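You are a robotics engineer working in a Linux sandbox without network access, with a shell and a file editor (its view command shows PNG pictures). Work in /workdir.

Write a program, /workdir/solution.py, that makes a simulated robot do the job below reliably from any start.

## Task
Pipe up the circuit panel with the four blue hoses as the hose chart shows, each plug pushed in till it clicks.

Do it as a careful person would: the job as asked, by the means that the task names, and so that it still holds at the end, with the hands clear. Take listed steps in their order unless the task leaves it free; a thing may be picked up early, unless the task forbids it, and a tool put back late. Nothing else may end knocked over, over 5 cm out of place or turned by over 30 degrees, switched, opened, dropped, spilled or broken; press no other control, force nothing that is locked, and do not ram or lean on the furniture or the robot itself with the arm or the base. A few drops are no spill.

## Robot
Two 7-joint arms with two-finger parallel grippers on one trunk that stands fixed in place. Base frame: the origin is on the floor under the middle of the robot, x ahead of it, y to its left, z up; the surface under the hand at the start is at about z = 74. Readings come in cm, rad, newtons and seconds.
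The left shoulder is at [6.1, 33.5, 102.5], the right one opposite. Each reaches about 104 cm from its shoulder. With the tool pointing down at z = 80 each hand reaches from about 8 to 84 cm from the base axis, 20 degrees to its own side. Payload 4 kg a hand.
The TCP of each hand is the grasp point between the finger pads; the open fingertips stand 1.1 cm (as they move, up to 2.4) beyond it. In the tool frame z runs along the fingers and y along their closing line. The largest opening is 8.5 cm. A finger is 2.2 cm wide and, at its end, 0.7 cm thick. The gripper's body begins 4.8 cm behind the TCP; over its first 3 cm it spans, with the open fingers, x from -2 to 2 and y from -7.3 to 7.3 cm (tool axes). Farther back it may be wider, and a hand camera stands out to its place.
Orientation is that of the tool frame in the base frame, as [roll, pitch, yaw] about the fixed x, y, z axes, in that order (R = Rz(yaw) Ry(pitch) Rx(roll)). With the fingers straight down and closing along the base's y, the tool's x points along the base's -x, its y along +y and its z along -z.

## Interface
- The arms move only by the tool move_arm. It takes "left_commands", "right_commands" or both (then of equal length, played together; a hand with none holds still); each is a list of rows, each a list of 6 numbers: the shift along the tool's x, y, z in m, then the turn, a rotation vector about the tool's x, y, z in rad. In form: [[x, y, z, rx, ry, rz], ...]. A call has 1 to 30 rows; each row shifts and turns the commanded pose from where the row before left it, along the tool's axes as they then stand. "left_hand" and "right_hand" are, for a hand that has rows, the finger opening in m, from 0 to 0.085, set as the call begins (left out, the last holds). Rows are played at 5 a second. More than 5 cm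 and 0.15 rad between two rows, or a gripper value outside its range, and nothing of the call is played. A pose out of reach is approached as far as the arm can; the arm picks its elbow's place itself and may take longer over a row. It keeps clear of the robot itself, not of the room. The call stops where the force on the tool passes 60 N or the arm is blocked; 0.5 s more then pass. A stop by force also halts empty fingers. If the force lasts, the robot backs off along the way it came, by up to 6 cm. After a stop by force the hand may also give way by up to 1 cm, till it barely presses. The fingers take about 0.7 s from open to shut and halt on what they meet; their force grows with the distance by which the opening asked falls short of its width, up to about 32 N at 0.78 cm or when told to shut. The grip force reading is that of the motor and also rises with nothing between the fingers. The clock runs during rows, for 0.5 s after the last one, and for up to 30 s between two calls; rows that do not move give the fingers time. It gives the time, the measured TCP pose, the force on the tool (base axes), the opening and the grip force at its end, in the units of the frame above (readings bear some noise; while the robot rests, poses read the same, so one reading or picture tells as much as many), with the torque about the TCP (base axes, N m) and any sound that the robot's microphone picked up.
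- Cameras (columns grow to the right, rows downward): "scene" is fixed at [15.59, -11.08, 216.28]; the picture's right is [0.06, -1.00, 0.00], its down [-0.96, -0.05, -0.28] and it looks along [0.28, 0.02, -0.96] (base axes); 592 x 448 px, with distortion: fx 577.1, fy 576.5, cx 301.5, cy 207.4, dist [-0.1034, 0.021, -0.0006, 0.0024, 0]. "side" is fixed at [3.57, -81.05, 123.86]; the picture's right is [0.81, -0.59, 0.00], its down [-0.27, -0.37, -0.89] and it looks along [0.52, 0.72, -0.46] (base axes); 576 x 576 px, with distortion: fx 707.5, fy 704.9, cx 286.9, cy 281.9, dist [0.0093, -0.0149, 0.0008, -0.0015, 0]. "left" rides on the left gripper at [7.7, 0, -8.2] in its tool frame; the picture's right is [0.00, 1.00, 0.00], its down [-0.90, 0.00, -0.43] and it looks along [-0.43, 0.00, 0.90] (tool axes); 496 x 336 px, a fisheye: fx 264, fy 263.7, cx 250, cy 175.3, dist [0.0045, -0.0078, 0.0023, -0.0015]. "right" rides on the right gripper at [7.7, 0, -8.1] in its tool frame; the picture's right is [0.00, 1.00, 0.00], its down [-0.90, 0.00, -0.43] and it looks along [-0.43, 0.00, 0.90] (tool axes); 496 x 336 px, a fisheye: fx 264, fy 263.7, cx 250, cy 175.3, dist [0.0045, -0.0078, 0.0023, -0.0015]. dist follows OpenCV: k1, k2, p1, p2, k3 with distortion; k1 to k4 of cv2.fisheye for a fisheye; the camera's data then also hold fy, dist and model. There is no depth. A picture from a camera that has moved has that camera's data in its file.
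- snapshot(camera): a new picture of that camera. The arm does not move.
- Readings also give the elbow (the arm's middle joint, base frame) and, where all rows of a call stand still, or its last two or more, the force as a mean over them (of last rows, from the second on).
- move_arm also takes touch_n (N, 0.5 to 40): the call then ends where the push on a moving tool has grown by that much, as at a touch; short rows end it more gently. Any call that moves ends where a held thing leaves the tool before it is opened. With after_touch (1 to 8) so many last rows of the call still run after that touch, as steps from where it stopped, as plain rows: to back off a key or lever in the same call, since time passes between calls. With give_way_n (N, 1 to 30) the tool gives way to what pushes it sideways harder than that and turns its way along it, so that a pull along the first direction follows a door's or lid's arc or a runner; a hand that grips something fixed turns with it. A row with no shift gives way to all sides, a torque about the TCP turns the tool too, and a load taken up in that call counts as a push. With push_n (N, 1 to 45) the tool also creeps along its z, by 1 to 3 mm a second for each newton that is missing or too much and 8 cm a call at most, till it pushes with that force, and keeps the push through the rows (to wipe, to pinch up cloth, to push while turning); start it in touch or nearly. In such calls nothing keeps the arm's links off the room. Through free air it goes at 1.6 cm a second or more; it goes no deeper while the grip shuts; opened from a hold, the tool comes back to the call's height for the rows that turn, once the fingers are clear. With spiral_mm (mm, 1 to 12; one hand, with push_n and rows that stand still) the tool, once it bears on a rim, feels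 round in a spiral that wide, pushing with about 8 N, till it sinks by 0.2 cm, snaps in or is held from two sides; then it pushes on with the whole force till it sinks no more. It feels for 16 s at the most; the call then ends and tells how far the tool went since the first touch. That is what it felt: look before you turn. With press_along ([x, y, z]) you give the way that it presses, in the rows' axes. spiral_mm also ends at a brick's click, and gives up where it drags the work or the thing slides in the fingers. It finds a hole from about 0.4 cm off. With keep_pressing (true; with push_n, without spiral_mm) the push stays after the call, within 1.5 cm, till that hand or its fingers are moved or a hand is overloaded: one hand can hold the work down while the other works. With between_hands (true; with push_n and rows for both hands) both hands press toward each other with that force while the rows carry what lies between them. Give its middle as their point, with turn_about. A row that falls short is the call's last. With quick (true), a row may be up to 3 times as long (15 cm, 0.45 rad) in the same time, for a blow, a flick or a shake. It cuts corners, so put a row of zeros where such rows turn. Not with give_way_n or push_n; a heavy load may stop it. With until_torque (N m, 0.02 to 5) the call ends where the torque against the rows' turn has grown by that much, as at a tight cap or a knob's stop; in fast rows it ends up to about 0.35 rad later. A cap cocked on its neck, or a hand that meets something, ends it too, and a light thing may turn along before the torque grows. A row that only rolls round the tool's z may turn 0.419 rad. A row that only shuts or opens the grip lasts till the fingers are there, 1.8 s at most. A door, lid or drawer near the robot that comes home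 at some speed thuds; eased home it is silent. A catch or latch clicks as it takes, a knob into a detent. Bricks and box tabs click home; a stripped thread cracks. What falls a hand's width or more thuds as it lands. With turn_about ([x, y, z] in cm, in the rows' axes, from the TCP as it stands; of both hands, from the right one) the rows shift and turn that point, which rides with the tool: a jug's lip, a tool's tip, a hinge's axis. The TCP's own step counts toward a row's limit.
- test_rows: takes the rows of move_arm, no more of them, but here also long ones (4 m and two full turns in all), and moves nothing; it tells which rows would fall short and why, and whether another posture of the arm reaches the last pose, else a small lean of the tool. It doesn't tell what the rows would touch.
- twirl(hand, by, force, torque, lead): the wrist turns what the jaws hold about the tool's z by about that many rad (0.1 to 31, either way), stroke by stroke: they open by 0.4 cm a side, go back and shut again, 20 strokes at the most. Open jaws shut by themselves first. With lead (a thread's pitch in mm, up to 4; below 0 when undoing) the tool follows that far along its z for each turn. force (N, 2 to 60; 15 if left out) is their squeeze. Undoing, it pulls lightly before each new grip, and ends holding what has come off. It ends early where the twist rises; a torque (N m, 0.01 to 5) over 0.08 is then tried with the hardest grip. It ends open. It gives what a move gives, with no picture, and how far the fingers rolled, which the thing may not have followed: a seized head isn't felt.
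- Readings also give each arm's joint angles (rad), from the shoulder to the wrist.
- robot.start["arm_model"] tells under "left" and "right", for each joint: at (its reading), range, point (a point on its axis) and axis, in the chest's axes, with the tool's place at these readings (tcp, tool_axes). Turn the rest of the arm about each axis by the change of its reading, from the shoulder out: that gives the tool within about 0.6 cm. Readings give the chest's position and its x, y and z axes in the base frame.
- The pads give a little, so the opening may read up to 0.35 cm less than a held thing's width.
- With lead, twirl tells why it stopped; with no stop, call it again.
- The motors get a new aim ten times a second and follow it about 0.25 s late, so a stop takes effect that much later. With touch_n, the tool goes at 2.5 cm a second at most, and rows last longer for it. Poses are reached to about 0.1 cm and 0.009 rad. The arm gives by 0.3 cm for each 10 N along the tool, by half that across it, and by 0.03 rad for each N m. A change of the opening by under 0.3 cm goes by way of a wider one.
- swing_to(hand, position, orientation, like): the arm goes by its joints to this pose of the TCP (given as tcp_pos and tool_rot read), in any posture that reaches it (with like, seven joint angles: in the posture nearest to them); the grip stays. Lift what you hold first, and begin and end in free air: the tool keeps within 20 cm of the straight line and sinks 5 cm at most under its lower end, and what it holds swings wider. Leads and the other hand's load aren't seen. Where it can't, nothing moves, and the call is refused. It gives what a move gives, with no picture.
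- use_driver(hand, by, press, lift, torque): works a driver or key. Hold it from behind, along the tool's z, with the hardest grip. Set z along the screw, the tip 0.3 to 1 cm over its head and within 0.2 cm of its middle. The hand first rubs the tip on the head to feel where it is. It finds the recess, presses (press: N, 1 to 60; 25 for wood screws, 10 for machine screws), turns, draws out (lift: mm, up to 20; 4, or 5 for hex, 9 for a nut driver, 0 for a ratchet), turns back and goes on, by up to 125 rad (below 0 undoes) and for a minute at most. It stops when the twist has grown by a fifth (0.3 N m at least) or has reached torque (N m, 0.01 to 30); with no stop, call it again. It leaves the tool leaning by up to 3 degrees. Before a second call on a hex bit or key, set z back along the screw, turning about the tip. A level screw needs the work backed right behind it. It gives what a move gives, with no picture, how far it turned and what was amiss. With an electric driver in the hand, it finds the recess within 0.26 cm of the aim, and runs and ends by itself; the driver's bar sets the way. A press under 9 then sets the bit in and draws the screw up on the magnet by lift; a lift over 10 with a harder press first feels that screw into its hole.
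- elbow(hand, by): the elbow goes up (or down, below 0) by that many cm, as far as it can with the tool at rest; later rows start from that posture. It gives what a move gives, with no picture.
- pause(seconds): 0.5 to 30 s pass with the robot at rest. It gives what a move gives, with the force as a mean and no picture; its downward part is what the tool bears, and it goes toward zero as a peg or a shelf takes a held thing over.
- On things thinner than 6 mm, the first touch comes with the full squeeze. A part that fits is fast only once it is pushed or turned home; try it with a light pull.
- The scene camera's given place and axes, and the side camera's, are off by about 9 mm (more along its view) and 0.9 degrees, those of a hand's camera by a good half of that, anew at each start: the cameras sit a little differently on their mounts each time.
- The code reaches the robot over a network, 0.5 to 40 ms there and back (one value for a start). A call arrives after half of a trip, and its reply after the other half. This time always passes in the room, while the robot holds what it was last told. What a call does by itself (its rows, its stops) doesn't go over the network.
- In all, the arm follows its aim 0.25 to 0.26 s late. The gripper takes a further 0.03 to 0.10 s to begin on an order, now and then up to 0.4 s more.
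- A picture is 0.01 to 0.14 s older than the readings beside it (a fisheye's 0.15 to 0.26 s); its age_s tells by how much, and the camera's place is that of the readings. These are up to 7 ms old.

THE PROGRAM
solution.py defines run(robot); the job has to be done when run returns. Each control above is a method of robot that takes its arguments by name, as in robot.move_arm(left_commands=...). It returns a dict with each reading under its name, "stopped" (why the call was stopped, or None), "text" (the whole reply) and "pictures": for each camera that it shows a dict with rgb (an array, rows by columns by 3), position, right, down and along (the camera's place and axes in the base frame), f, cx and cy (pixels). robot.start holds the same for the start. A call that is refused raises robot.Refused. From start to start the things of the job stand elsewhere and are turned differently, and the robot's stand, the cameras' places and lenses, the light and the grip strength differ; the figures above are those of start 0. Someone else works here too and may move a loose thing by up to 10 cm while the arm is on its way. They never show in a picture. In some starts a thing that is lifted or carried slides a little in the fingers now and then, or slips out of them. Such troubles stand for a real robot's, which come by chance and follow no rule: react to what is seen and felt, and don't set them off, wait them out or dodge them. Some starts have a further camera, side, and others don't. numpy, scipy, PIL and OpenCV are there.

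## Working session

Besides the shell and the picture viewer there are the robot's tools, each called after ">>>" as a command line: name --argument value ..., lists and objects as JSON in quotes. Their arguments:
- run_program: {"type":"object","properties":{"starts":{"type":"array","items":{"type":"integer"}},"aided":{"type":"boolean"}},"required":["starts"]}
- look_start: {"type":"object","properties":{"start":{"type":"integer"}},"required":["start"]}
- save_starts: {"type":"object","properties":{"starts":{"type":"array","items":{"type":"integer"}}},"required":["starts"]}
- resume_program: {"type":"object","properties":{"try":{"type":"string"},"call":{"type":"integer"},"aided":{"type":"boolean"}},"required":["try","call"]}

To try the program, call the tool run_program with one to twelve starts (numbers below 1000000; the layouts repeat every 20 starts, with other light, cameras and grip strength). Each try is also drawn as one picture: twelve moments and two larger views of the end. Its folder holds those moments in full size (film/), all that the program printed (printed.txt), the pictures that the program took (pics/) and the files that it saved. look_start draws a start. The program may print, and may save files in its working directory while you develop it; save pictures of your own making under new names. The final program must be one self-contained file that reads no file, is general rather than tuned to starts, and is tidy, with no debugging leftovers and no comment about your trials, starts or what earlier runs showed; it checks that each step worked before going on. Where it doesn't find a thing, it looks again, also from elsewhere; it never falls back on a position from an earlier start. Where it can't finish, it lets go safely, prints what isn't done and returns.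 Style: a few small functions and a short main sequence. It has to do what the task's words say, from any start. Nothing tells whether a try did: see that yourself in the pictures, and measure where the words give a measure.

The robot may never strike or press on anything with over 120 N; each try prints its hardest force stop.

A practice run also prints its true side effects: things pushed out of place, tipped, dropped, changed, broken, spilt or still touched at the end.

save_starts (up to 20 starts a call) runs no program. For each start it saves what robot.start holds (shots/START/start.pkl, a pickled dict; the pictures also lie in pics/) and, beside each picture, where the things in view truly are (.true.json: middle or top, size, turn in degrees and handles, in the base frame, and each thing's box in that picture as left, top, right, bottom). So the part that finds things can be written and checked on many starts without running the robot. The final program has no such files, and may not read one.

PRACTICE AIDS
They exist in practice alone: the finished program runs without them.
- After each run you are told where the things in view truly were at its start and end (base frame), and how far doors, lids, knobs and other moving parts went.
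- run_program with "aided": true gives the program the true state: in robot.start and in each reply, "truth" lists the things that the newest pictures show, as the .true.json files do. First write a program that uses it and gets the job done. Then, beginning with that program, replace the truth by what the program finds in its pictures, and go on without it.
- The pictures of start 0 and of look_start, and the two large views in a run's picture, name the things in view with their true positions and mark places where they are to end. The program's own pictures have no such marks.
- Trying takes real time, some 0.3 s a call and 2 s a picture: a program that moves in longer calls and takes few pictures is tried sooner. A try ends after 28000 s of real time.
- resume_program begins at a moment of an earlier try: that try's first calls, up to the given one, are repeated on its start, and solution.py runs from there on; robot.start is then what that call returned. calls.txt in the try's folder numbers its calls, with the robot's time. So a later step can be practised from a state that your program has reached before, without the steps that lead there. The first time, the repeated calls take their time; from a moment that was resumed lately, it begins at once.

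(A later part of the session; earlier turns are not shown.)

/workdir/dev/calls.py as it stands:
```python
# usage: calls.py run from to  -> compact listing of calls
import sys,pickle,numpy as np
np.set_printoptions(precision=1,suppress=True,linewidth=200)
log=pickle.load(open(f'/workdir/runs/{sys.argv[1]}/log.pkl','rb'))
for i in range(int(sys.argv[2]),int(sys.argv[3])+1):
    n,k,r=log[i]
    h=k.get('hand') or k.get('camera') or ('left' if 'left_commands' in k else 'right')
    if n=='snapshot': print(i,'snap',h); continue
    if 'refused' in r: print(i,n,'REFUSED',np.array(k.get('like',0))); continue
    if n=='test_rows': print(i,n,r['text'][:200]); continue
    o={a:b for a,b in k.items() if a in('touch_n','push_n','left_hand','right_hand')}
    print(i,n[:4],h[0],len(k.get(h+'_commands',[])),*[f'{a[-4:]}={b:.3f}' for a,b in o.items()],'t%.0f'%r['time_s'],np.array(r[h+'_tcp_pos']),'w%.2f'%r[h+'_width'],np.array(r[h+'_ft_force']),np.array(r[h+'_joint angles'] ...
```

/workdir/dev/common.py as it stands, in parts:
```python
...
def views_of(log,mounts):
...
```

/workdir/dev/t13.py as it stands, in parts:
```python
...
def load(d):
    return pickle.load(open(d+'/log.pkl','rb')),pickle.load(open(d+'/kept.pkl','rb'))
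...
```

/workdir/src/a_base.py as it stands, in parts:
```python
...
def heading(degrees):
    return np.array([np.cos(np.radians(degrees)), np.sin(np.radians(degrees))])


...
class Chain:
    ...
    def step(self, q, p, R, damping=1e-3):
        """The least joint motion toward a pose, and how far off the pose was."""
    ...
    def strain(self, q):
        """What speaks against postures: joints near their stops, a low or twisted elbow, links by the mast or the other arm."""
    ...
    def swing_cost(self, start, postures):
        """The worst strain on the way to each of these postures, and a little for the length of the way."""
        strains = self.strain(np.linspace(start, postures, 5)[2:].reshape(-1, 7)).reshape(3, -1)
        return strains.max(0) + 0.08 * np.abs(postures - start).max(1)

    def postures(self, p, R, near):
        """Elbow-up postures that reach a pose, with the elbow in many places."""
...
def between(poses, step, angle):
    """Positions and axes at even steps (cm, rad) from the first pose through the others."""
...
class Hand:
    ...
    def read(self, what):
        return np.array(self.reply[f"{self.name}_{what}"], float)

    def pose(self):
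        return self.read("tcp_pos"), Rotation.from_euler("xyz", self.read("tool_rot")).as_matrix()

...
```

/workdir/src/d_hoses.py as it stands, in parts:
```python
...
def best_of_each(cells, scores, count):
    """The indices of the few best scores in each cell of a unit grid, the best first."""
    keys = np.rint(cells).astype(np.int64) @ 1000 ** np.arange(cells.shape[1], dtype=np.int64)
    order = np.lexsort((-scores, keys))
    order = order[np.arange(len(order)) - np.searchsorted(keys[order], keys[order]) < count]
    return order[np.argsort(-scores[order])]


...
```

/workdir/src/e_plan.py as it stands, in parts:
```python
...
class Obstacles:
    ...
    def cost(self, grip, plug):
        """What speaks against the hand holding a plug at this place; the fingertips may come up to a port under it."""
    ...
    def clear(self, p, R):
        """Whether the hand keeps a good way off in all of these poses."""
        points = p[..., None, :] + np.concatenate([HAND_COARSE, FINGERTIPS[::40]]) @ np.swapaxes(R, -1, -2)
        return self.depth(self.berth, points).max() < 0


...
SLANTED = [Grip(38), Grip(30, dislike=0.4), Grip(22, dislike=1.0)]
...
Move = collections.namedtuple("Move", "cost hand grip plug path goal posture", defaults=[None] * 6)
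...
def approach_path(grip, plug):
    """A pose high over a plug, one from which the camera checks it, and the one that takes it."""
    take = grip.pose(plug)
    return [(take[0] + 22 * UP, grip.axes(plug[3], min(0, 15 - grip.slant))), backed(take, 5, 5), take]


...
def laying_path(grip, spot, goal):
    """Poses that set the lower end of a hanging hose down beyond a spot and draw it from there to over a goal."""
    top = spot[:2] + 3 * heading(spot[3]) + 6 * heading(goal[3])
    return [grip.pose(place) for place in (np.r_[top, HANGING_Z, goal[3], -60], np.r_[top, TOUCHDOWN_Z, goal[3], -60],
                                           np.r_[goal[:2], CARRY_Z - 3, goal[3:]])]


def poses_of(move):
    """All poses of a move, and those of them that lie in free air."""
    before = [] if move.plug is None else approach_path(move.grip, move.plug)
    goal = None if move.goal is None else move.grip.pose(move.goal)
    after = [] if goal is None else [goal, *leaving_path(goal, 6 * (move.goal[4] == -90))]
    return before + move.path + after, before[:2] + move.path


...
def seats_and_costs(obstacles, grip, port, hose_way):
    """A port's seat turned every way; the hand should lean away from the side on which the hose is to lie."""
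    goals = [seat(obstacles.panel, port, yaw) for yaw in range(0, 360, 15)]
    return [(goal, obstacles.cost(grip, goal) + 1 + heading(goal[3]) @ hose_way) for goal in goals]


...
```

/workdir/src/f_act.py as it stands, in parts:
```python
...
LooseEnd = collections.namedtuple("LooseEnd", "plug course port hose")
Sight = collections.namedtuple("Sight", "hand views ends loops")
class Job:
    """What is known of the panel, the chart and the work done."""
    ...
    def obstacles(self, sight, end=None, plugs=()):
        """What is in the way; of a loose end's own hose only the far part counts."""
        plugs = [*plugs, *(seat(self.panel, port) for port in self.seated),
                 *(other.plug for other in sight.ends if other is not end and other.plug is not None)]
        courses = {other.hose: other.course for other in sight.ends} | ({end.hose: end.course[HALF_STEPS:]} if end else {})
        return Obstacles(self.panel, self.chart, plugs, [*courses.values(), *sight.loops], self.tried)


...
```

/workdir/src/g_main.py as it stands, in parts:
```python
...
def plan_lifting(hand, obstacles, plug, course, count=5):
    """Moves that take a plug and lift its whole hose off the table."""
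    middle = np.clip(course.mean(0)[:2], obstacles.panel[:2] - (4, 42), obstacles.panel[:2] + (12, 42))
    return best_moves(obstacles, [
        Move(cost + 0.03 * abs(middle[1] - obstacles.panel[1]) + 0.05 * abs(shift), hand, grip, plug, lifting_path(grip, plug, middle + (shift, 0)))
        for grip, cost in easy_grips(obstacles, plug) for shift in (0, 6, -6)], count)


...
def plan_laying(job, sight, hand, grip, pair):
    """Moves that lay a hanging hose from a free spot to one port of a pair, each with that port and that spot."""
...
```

```bash
cd /workdir; python dev/calls.py 009_start9 28 72; grep -E "^#(5[0-9]|6[0-9]) " runs/009_start9/trace.txt | cut -c1-220; cat dev/snaps.py
```

```text
28 swin r 0 t85 [ 34.5 -20.7  98.6] w8.53 [0.4 0.  0. ]   
29 test_rows every row is in reach
30 move r 4 hand=0.024 t86 [ 37.  -18.9  85.7] w2.37 [-0.6 -0.8 -0.9]   
31 snap right
32 move r 5 ch_n=10.000 t90 [ 34.7 -21.   78.5] w2.37 [ 0.2 -0.4 -0.1]   
33 move r 5 ch_n=8.000 t92 [ 34.8 -20.9  76.6] w2.37 [ 1.  -0.6 -0.5]   
34 move r 1 hand=0.012 t93 [ 34.8 -20.9  76.6] w1.32 [0.2 0.4 0.1]   
35 move r 1 hand=0.005 t94 [ 34.8 -20.9  76.6] w1.28 [-0.1  0.2  0.1]   
36 move r 19 t96 [ 35.8 -19.5  93. ] w0.52 [ 0.1 -0.4  0.5]  ng left the tool; the commanded pose is now the measured one 
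37 move r 1 hand=0.024 t97 [ 35.8 -19.4  92.8] w2.44 [-0.6 -0.3 -0.2]   
38 move r 9 t99 [ 35.8 -19.4 111. ] w2.44 [ 0.1 -0.3 -0.9]   
39 move r 1 hand=0.085 t100 [ 35.8 -19.4 110.9] w8.52 [ 0.1 -0.1  0.2]   
40 swin r 0 t106 [ 36.8   1.1 104.6] w8.52 [0.6 0.5 0.9]   
41 snap right
42 swin r 0 t115 [ 38.4 -14.4 106.8] w8.52 [-0.7 -0.5  0. ]   
43 snap right
44 swin r 0 t119 [ 54.6 -18.6 100. ] w8.52 [-0.8 -0.2  0.7]   
45 snap right
46 swin r 0 t128 [ 31.7 -17.   98.7] w8.52 [ 0.4 -0.2 -0.5]   
47 test_rows every row is in reach
48 move r 4 hand=0.024 t130 [ 33.9 -15.8  85.9] w2.45 [ 0.1  0.7 -0.3]   
49 snap right
50 move r 5 ch_n=10.000 t134 [ 31.8 -16.8  78.6] w2.45 [ 0.5 -0.8  0. ]   
51 move r 5 ch_n=8.000 t135 [ 31.8 -16.8  76.7] w2.45 [-0.2 -0.1  0.6]   
52 move r 1 hand=0.012 t136 [ 31.8 -16.8  76.7] w1.27 [-1.   0.2  0.8]   
53 move r 1 hand=0.005 t137 [ 31.8 -16.8  76.7] w1.27 [ 0.  -0.3 -0.5]   
54 move r 19 t141 [ 41.5 -14.6 128. ] w1.27 [-0.7 -0.5 -0.9]   
55 swin r 0 t158 [ 32.6 -36.8 128. ] w1.19 [0.4 0.8 0. ]   
56 test_rows every row is in reach
57 snap right
58 move r 5 t160 [ 32.7 -36.8 128. ] w1.19 [0.2 0.4 0.5]   
59 snap right
60 move r 5 t161 [ 32.7 -36.8 128. ] w1.19 [ 0.1 -0.7  0.4]   
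61 snap right
62 move r 5 t163 [ 32.7 -36.8 128. ] w1.19 [ 0.5  0.1 -0.5]   
63 snap right
64 move r 5 t164 [ 32.7 -36.8 128. ] w1.19 [-0.1  0.1 -0.2]   
65 move r 20 t169 [41.5 -1.8 91.1] w1.19 [ 0.   0.4 -0.1]   
66 move r 3 t170 [41.4 -1.6 85.8] w1.19 [-0.4 -0.7  0.6]   
67 snap right
68 move r 18 ch_n=4.000 t173 [41.6 -1.7 83.1] w1.19 [0.6 0.3 0.7]  ose now lies on the row's line, as far along as the tool got 
69 move r 1 hand=0.024 t174 [41.6 -1.7 83.1] w2.36 [0.3 1.2 0.5]   
70 move r 9 t176 [ 41.4  -1.7 101.2] w2.36 [-0.4 -0.2  0.6]   
71 swin r 0 t182 [ 21.9 -58.  112. ] w2.36 [ 1.5 -0.3  0.5]   
72 move l 1 hand=0.085 t182 [ 22.  58. 112.] w8.52 [ 0.5 -0.7 -0.3]   
#51 t=135 r=132 down [-0.06  0.06 -0.03] [-0.2 -0.1  0.6]
#52 t=136 r=133 width 1.27 1.6
#53 t=137 r=134 width 1.27 20.8
#54 t=141 r=144 laying B [ 12.23 -30.17   0.65 296.     0.  ] 3.39 [(np.float64(6.5), 255), (np.float64(6.5), 255)]
#54 t=141 r=144 laying B [ -6.82 -32.17   0.65 256.     0.  ] 4.05 [(np.float64(7.4), 255), (np.float64(7.5), 255), (np.float64(7.6), 270)]
#54 t=141 r=150 laying IN [ -6.89 -40.17   0.65 256.     0.  ] 1.03 [(np.float64(4.8), 255)]
#54 t=141 r=150 laying IN [  0.86 -40.98   0.65 272.     0.  ] 2.07 [(np.float64(5.5), 255), (np.float64(5.5), 255)]
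#56 t=158 r=174 lay IN [ -6.89 -40.17   0.65 256.     0.  ] 4.75 255.0 [-1.72  0.53 -2.    1.23  0.04  1.87  1.05]
#67 t=170 r=195 held [ 0.22 16.62] 0.9
#67 t=170 r=195 hover 1.19 [-0.53  1.19 -1.08  2.36  0.16 -0.38  1.23]
#67 t=170 r=195 TROUBLE the plug sits askew in the fingers
#67 t=170 r=196 put back None
#68 t=173 r=201    > move_arm stopped in row 7 (right hand): the force on the tool changed by as much as was asked; the commanded pose now lies on the row's line, as far along as the tool go []
# usage: snaps.py cols scale run:call run:call ...   (first snapshot at or after call)
import sys,pickle,cv2,numpy as np
cols=int(sys.argv[1]); sc=float(sys.argv[2]); ims=[]; cache={}
for a in sys.argv[3:]:
    d,cs=a.split(':')
    if d not in cache: cache={d:pickle.load(open(f'/workdir/runs/{d}/log.pkl','rb'))}
    log=cache[d]
    for c in cs.split(','):
        j=next(j for j in range(int(c),len(log)) if log[j][0]=='snapshot')
        im=np.ascontiguousarray(log[j][2]['pictures'][log[j][1]['camera']]['rgb'][...,::-1])
        im=cv2.resize(im,(int(496*sc),int(336*sc)),interpolation=cv2.INTER_CUBIC if sc>1 else cv2.INTER_AREA); cv2.putText(im,f'{d[-7:]}:{j}',(4,14),0,0.45,(0,0,255),1); ims.append(im)
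while len(ims)%cols: ims.append(np.zeros_like(ims[0]))
cv2.imwrite('/workdir/v/m.png',np.vstack([np.hstack(ims[i:i+cols]) for i in range(0,len(ims),cols)]))
```

```bash
cd /workdir; python dev/snaps.py 3 1 009_start9:31,57,59,61,63,67,74,76,78
```

```text
(no output)
```

View /workdir/v/m.png

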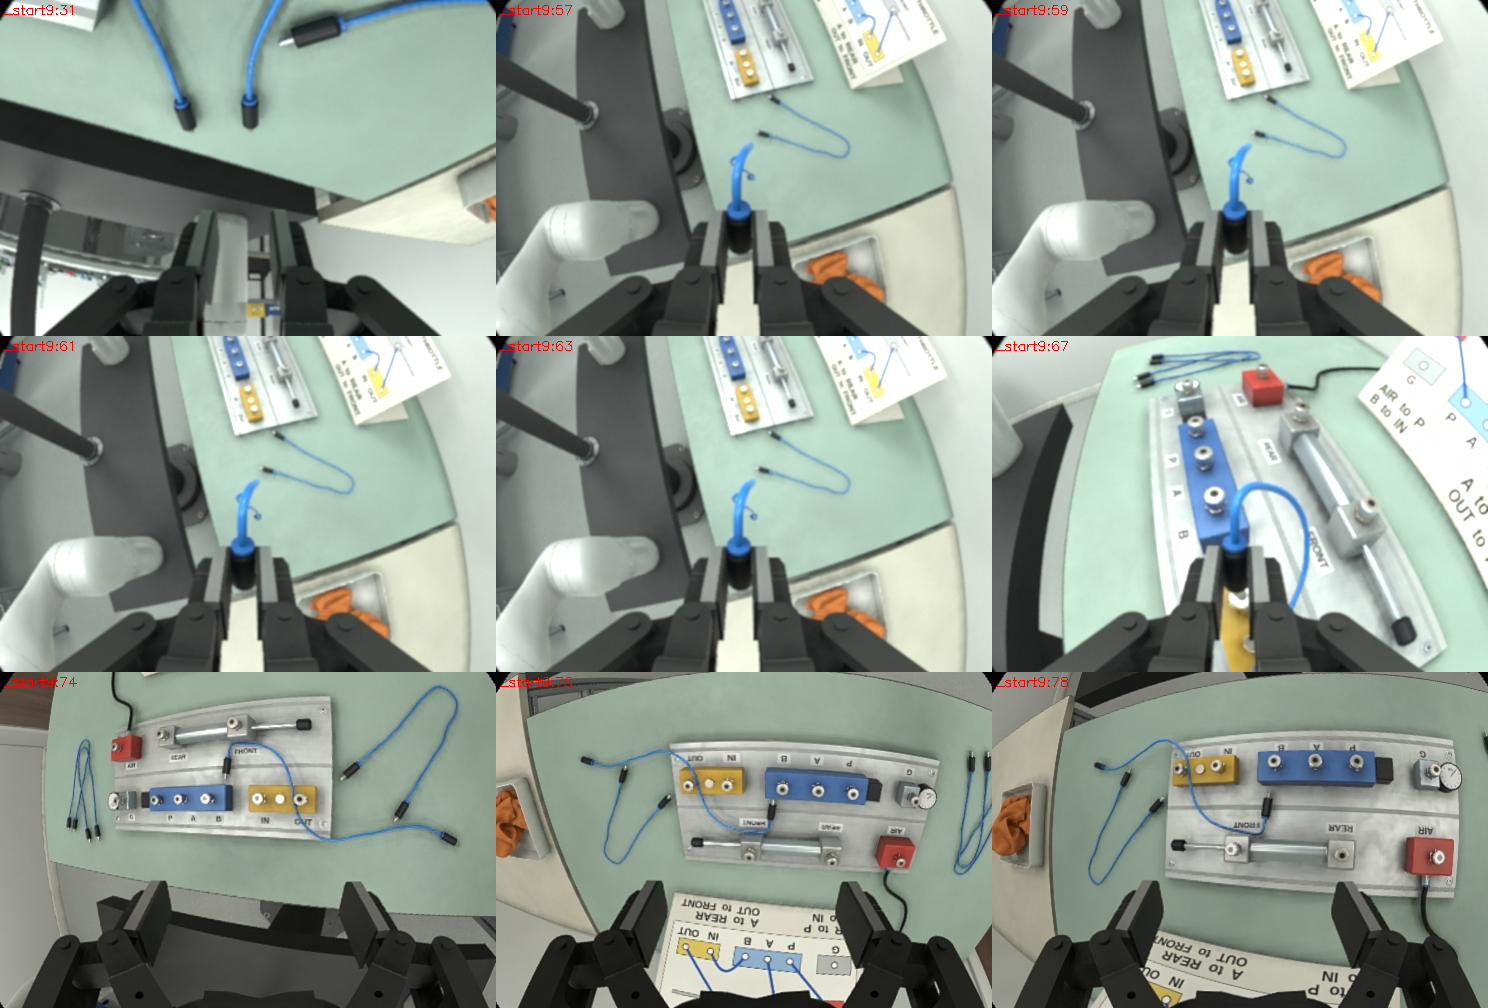

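```bash
cd /workdir; cat dev/t29.py dev/common.py; ls runs
```

```text
exec(open('/workdir/dev/common.py').read())
class Fake:
    Refused=ValueError
_tr=trace
def trace(*a,keep=None):
    if a[0] in ('survey',) or '-v' in sys.argv: print(*a)
for s in [a for a in sys.argv[1:] if a!='-v']:
    log=pickle.load(open(f'runs/007_start{s}/log.pkl','rb')); kept=pickle.load(open(f'runs/007_start{s}/kept.pkl','rb'))
    S=[(i,k) for i,t,k in kept if t=='survey']; mounts=S[-1][1]['mounts']
    r=Fake(); r.start=log[0][2]; job=Job(r); job.panel=S[-1][1]['panel']; job.chart=S[-1][1]['chart']
    job.pairs=[('B','IN'),('FRONT','OUT'),('REAR','A'),('AIR','P')]; job.make_room_for=lambda h:None
    print('== start',s,job.panel); loops=[]
    for hand,pairs in zip(job.hands[::-1],(job.pairs[:2],job.pairs[2:])):
        hand.rest=lambda *a,**k:None
        i=next(i for i,k in S if log[i][1]['camera']==hand.name)
        V,_=views_of(log[:i+1],mounts); V=V[-3:]; hand.reply=V[-1].reply
        it=iter(V); look_from=lambda *a,**k: next(it)
        job.focus=on_panel(job.panel,(0,31*hand.side,0))
        keep=set(job.seated); job.seated=set(); t=time.time(); sight=job.survey(); job.seated=keep; print('  t',round(time.time()-t,1))
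        sight=sight._replace(ends=[e for e in sight.ends if abs(e.plug[1]-job.focus[1])<18])
        for pair in pairs:
            sight=sight._replace(loops=loops); ends=sight.ends
            t=time.time(); L=best_of(plan_lifting(hand,job.obstacles(sight,e),e.plug,e.course) for e in ends); print(pair,'lift',[round(float(l.cost),2) for l in L],'t',round(time.time()-t,1),end=' ')
            if not L:
                t=time.time(); M=best_of(plan_lay_out(job,sight,pair,e) for e in ends); print('layout',[(round(m.cost,1),m.plug-[*job.panel[:3],0,0],m.goal-[*job.panel[:3],0,0]) for m in M[:1]],round(time.time()-t,1))
            hose=end_of(L[0],ends).hose if L else ends[0].hose
            sight=sight._replace(ends=[e for e in ends if e.hose!=hose])
            t=time.time(); O=plan_laying(job,sight,hand,L[0].grip if L else SLANTED[0],pair); lay,port,spot=O[0]; print('->',port,round(lay.cost,1),lay.goal[3],(spot-[*job.panel[:3],0,0])[[0,1,3]].round(),'t',round(time.time()-t,1),end=' ')
            job.seated.add(port); second=pair[pair[0]==port]
            t=time.time(); M=plan_second_plug(job,job.obstacles(sight),spot,port,second); print('second',[(m.hand.name[0],round(float(m.cost),1),int(m.goal[3]),m.grip.slant) for m in M[:2]],'t',round(time.time()-t,1))
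            job.seated.add(second)
            a,b=(seat(job.panel,p)[:3] for p in pair); n=np.cross(unit(b-a),UP); n*=np.sign(n@[-0.5,-1,0]); u=np.linspace(0,1,61)[:,None]
            c=a+(b-a)*u+n*16*np.sin(np.pi*u)**1.2; c[:,2]=np.interp(u[:,0],[0,.08,.2,.4,.6,.8,.92,1],[83,86,84,76,76,84,86,83]); loops=loops+[c]
import pickle,time,sys,glob,os
sys.path.insert(0,'/workdir/dev'); from mont import mont
for _f in sorted(glob.glob('/workdir/src/*.py')): exec(compile(open(_f).read(),_f,'exec'))
np.set_printoptions(precision=2,suppress=True,linewidth=190)
def views_of(log,mounts):
    V=[];last=log[0][2]; Rp=[]
    for n,k,r in log:
        if 'left_tcp_pos' in r: last=r
        if n=='snapshot':
            c=k['camera']; v=View(r['pictures'][c],mounts.get(c))
            if c in SIDE:
                p,R=np.array(last[c+'_tcp_pos']),Rotation.from_euler('xyz',last[c+'_tool_rot']).as_matrix()
                for box in finger_boxes(last[c+'_width']): v.paint(v.clear,p+box_points(box,1.0)@R.T,0)
            v.cam=c; v.reply=last; v.truth=r.get('truth'); V.append(v); Rp.append(r)
    return V,Rp
def survey(s):
    cal=pickle.load(open('/workdir/v/cal5.pkl','rb'))
    log=pickle.load(open(f'/workdir/runs/005_start{s}/log.pkl','rb'))
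    V,Rp=views_of(log,cal[s][1])
    return log,V,Rp,cal[s][0]
def show(im): cv2.imwrite('/workdir/v/m.png',im)
def trace(*a,keep=None): print(*a)
002_start0
003_start0
004_start0
005_start1
005_start10
005_start15
005_start16
005_start19
005_start9
006_start0
006_start1
006_start16
006_start9
007_start0
007_start1
007_start16
007_start19
007_start9
008_start9
009_start0
009_start1
009_start16
009_start19
009_start9
```

```bash
cd /workdir; cat > dev/replay.py <<'E'
exec(open('/workdir/dev/common.py').read())
class Fake:
    Refused=ValueError
def state(run,call,at=None):
    """job and sight of the survey that ended at or before `call`; hands as at call `at`"""
    global LOG
    LOG=log=pickle.load(open(f'/workdir/runs/{run}/log.pkl','rb')); kept=pickle.load(open(f'/workdir/runs/{run}/kept.pkl','rb'))
    i,k=[(i,k) for i,t,k in kept if t=='survey' and i<=call][-1]
    r=Fake(); r.start=log[0][2]; job=Job(r); job.panel=k['panel']; job.chart=k['chart']; job.pairs=k['pairs']; job.seated=set(k['seated']); job.focus=k['focus']
    V,_=views_of(log[:i+1],k['mounts']); V=V[-3:]
    last=[x[2] for x in log[:(at or i)+1] if 'left_tcp_pos' in x[2]][-1]
    for h in job.hands: h.reply=last; h.mount[:]=k['mounts'][h.name]
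    hand=job.hands[V[-1].cam=='right']
    return job,Sight(hand,V,[LooseEnd(*e) for e in k['ends']],k['loops'])
def rel(job,p): return None if p is None else (p-[*job.panel[:3],0,0][:len(p)]).round(1)
E
cat > dev/t30.py <<'E'
exec(open('/workdir/dev/replay.py').read())
job,sight=state('009_start19',104); print(job.panel)
for e in sight.ends[:2]:
    ob=job.obstacles(sight,e); print(rel(job,e.plug),[round(ob.cost(g,e.plug),1) for g in SLANTED])
    for h in job.hands: print(h.name,[round(m.cost,1) for m in plan_lifting(h,ob,e.plug,e.course)])
    g=SLANTED[0]; poses=approach_path(g,e.plug)
    for p in poses: print(p[0],len(sight.hand.chain.postures(*p,sight.hand.read('joint angles'))), sight.hand.chain.strain(sight.hand.chain.postures(*p,sight.hand.read('joint angles'))))
job,sight=state('009_start19',27,36)
sight=sight._replace(ends=sight.ends[2:])
O=plan_laying(job,sight,job.hands[1],SLANTED[0],job.pairs[1]); print(job.hands[1].read('joint angles'))
for m,p,s in O: print(p,round(m.cost,1),m.goal[3],m.posture)
E
python dev/t30.py; python dev/calls.py 009_start19 27 46
```

```text
[37.07 13.15 74.03  0.17]
[ 11.9 -41.8   0.7  34.2   0. ] [np.float64(0.0), np.float64(0.4), np.float64(1.0)]
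left []
right []
[ 47.93 -29.33  98.66] 15 [0.87 0.17 0.   0.9  0.   0.   0.   0.   0.   0.   0.   0.   0.   0.   0.  ]
[ 45.39 -31.06  85.6 ] 0 []
[ 47.93 -29.33  76.66] 1 [0.92]
[  7.4 -47.8   0.7 244.2   0. ] [np.float64(8.0), np.float64(8.4), np.float64(9.0)]
left []
right []
[ 45.02 -33.53  98.66] 12 [0.   0.   0.   0.   0.   0.   0.   0.   0.   0.   0.   0.32]
[ 46.36 -30.76  85.6 ] 12 [0.   0.31 0.   0.   0.   0.   0.   0.   0.   0.   0.38 1.5 ]
[ 45.02 -33.53  76.66] 12 [0.   0.   0.   0.98 0.   0.   0.   0.   0.   0.04 0.74  inf]
laying B [ 10.97 -27.47   0.65 296.     0.  ] 3.8726982975361994 []
laying B [ -6.76 -32.17   0.65 256.     0.  ] 4.518618817606299 [(np.float64(8.3), 270)]
laying IN [ -6.74 -40.17   0.65 256.     0.  ] 1.9363547217753114 []
laying IN [ -3.2  -43.83   0.65 264.     0.  ] 2.0020980337858343 []
[ 1.08 -0.01  0.41  1.18  0.35  1.77 -0.96]
B 8.3 270.0 [-1.6   0.42 -2.1   1.24  0.03  1.93  1.08]
27 snap right
28 swin r 0 t100 [ 28.6 -16.7  98.7] w8.52 [ 0.6 -0.3  0.4]   
29 test_rows every row is in reach
30 move r 4 hand=0.024 t101 [ 31.2 -18.   85.4] w2.40 [-0.3 -0.9  0.2]   
31 snap right
32 move r 5 ch_n=10.000 t105 [ 29.  -16.6  78.7] w2.40 [-0.3  0.   0.2]   
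33 move r 5 ch_n=8.000 t107 [ 28.5 -16.9  76.5] w2.40 [0.6 0.  0.9]   
34 move r 1 hand=0.012 t108 [ 28.5 -16.9  76.6] w1.30 [ 0.  -0.5  1. ]   
35 move r 1 hand=0.005 t108 [ 28.5 -16.9  76.6] w1.30 [ 0.8 -0.1  0. ]   
36 move r 19 t113 [ 39.3 -19.6 128.2] w1.30 [0.  0.2 0.8]   
37 swing_to REFUSED [-1.6  0.4 -2.1  1.2  0.   1.9  1.1]
38 test_rows every row is in reach
39 move r 27 ch_n=7.000 t146 [ 43.5 -33.4  78.2] w1.30 [ 0.8 -0.1  0.2]   
40 move r 4 ch_n=5.000 t147 [ 43.7 -33.4  76.7] w1.30 [-0.1  1.2  5.6]   
41 move r 1 hand=0.024 t148 [ 43.6 -33.4  76.8] w2.39 [-0.2 -0.2  0.3]   
42 move r 9 t151 [ 43.8 -33.4  94.7] w2.39 [ 0.9 -0.7  0.2]   
43 move r 1 hand=0.085 t152 [ 43.8 -33.4  94.6] w8.48 [-0.6  0.4  0.1]   
44 swin r 0 t159 [ 31.9  -8.8 104.6] w8.48 [ 1.1  0.4 -0.3]   
45 snap right
46 swin r 0 t168 [ 33.7 -24.3 106.8] w8.48 [0.  0.1 0.8]   
```

```bash
cd /workdir; cat > dev/t31.py <<'E'
exec(open('/workdir/dev/replay.py').read())
job,sight=state('009_start19',27,36)
sight=sight._replace(ends=sight.ends[2:]); ob=job.obstacles(sight); g=SLANTED[0]; hand=job.hands[1]; now=hand.read('joint angles'); print(hand.chain.range.T)
for port,spot in (('IN',[-6.74,-40.17,.65,256,0]),('IN',[8,-40.17,.65,286,0])):
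  spot=spot+np.r_[job.panel[:3],0,0]
  for goal,c in seats_and_costs(ob,g,port,heading(spot[3])):
    if c==np.inf: continue
    m=Move(c,hand,g,None,laying_path(g,spot,goal),goal); poses,free=poses_of(m)
    Q=hand.chain.postures(*poses[0],now); sw=hand.chain.swing_cost(now,Q)
    q=Q; cs=np.zeros(len(q)); first=np.full(len(q),-1); P=list(zip(*between(poses,6,.25)))
    for k,(p,R) in enumerate(P):
        for _ in range(2): q,e=hand.chain.step(q,p,R)
        s=np.where(e<.05,hand.chain.strain(q),np.inf); first[(first<0)&(s==np.inf)]=k; cs=np.maximum(cs,s)
    Qg=hand.chain.postures(*g.pose(goal),now)
    print(port,goal[3],round(c,1),ob.clear(*between(free,4,.25)),'swing ok',(sw<np.inf).sum(),'/',len(Q),'path',cs.min().round(1),'both',np.maximum(cs,sw).min().round(1),'fail at',sorted(set(first)).__repr__().replace('np.int64',''),len(P),'goal postures',(hand.chain.strain(Qg)<np.inf).sum() if len(Qg) else 0)
E
python dev/t31.py
```

```text
[[-3.05 -2.2  -3.05  0.03 -3.05 -2.04 -3.05]
 [ 3.05  2.2   3.05  2.53  3.05  2.04  3.05]]Traceback (most recent call last):
  File "/workdir/dev/t31.py", line 15, in <module>
    print(port,goal[3],round(c,1),ob.clear(*between(free,4,.25)),'swing ok',(sw<np.inf).sum(),'/',len(Q),'path',cs.min().round(1),'both',np.maximum(cs,sw).min().round(1),'fail at',sorted(set(first)).__repr__().replace('np.int64',''),len(P),'goal postures',(hand.chain.strain(Qg)<np.inf).sum() if len(Qg) else 0)
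                                                                                                                ~~~~~~^^
    return umr_minimum(a, axis, None, out, keepdims, initial, where)
ValueError: zero-size array to reduction operation minimum which has no identity
```

```bash
cd /workdir; sed -i 's/    q=Q; cs=/    if not len(Q): print(port,goal[3],"no start"); continue\n    q=Q; cs=/' dev/t31.py; python dev/t31.py
```

```text
[[-3.05 -2.2  -3.05  0.03 -3.05 -2.04 -3.05]
 [ 3.05  2.2   3.05  2.53  3.05  2.04  3.05]]
IN 0.0 no start
IN 15.0 no start
IN 30.0 no start
IN 45.0 no start
IN 60.0 no start
IN 75.0 no start
IN 90.0 no start
IN 105.0 no start
IN 120.0 no start
IN 135.0 0.5 True swing ok 1 / 1 path inf both inf fail at [(4)] 20 goal postures 4
IN 150.0 1.5 True swing ok 1 / 1 path inf both inf fail at [(5)] 20 goal postures 5
IN 165.0 2.1 True swing ok 1 / 1 path inf both inf fail at [(6)] 20 goal postures 4
IN 180.0 2.0 True swing ok 1 / 1 path inf both inf fail at [(4)] 20 goal postures 2
IN 195.0 2.6 True swing ok 2 / 2 path inf both inf fail at [(4), (7)] 20 goal postures 1
IN 210.0 2.5 True swing ok 2 / 2 path inf both inf fail at [(7), (8)] 21 goal postures 0
IN 225.0 1.9 True swing ok 2 / 2 path inf both inf fail at [(8)] 21 goal postures 0
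IN 240.0 2.0 True swing ok 2 / 2 path inf both inf fail at [(9)] 21 goal postures 0
IN 255.0 no start
IN 270.0 no start
IN 285.0 no start
IN 300.0 no start
IN 315.0 no start
IN 330.0 no start
IN 345.0 no start
IN 0.0 no start
IN 15.0 no start
IN 30.0 no start
IN 45.0 no start
IN 60.0 no start
IN 75.0 no start
IN 90.0 no start
IN 105.0 no start
IN 120.0 0.0 True swing ok 4 / 4 path inf both inf fail at [(4), (6), (7), (9)] 20 goal postures 5
IN 135.0 0.1 True swing ok 11 / 11 path inf both inf fail at [(2), (4), (5), (8), (9), (14)] 20 goal postures 4
IN 150.0 1.1 True swing ok 6 / 6 path inf both inf fail at [(2), (4), (6), (8)] 20 goal postures 5
IN 165.0 1.6 True swing ok 6 / 6 path inf both inf fail at [(2), (3), (5), (9), (10)] 20 goal postures 4
IN 180.0 1.5 True swing ok 6 / 6 path inf both inf fail at [(4), (7), (10)] 20 goal postures 2
IN 195.0 2.1 True swing ok 5 / 5 path inf both inf fail at [(4), (6), (7)] 20 goal postures 1
IN 210.0 2.0 True swing ok 4 / 4 path inf both inf fail at [(5), (7), (8)] 20 goal postures 0
IN 225.0 1.5 True swing ok 7 / 7 path inf both inf fail at [(7), (8), (9)] 21 goal postures 0
IN 240.0 1.7 True swing ok 9 / 9 path inf both inf fail at [(8), (9), (10)] 21 goal postures 0
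IN 255.0 no start
IN 270.0 no start
IN 285.0 no start
IN 300.0 no start
IN 315.0 no start
IN 330.0 no start
IN 345.0 no start
```

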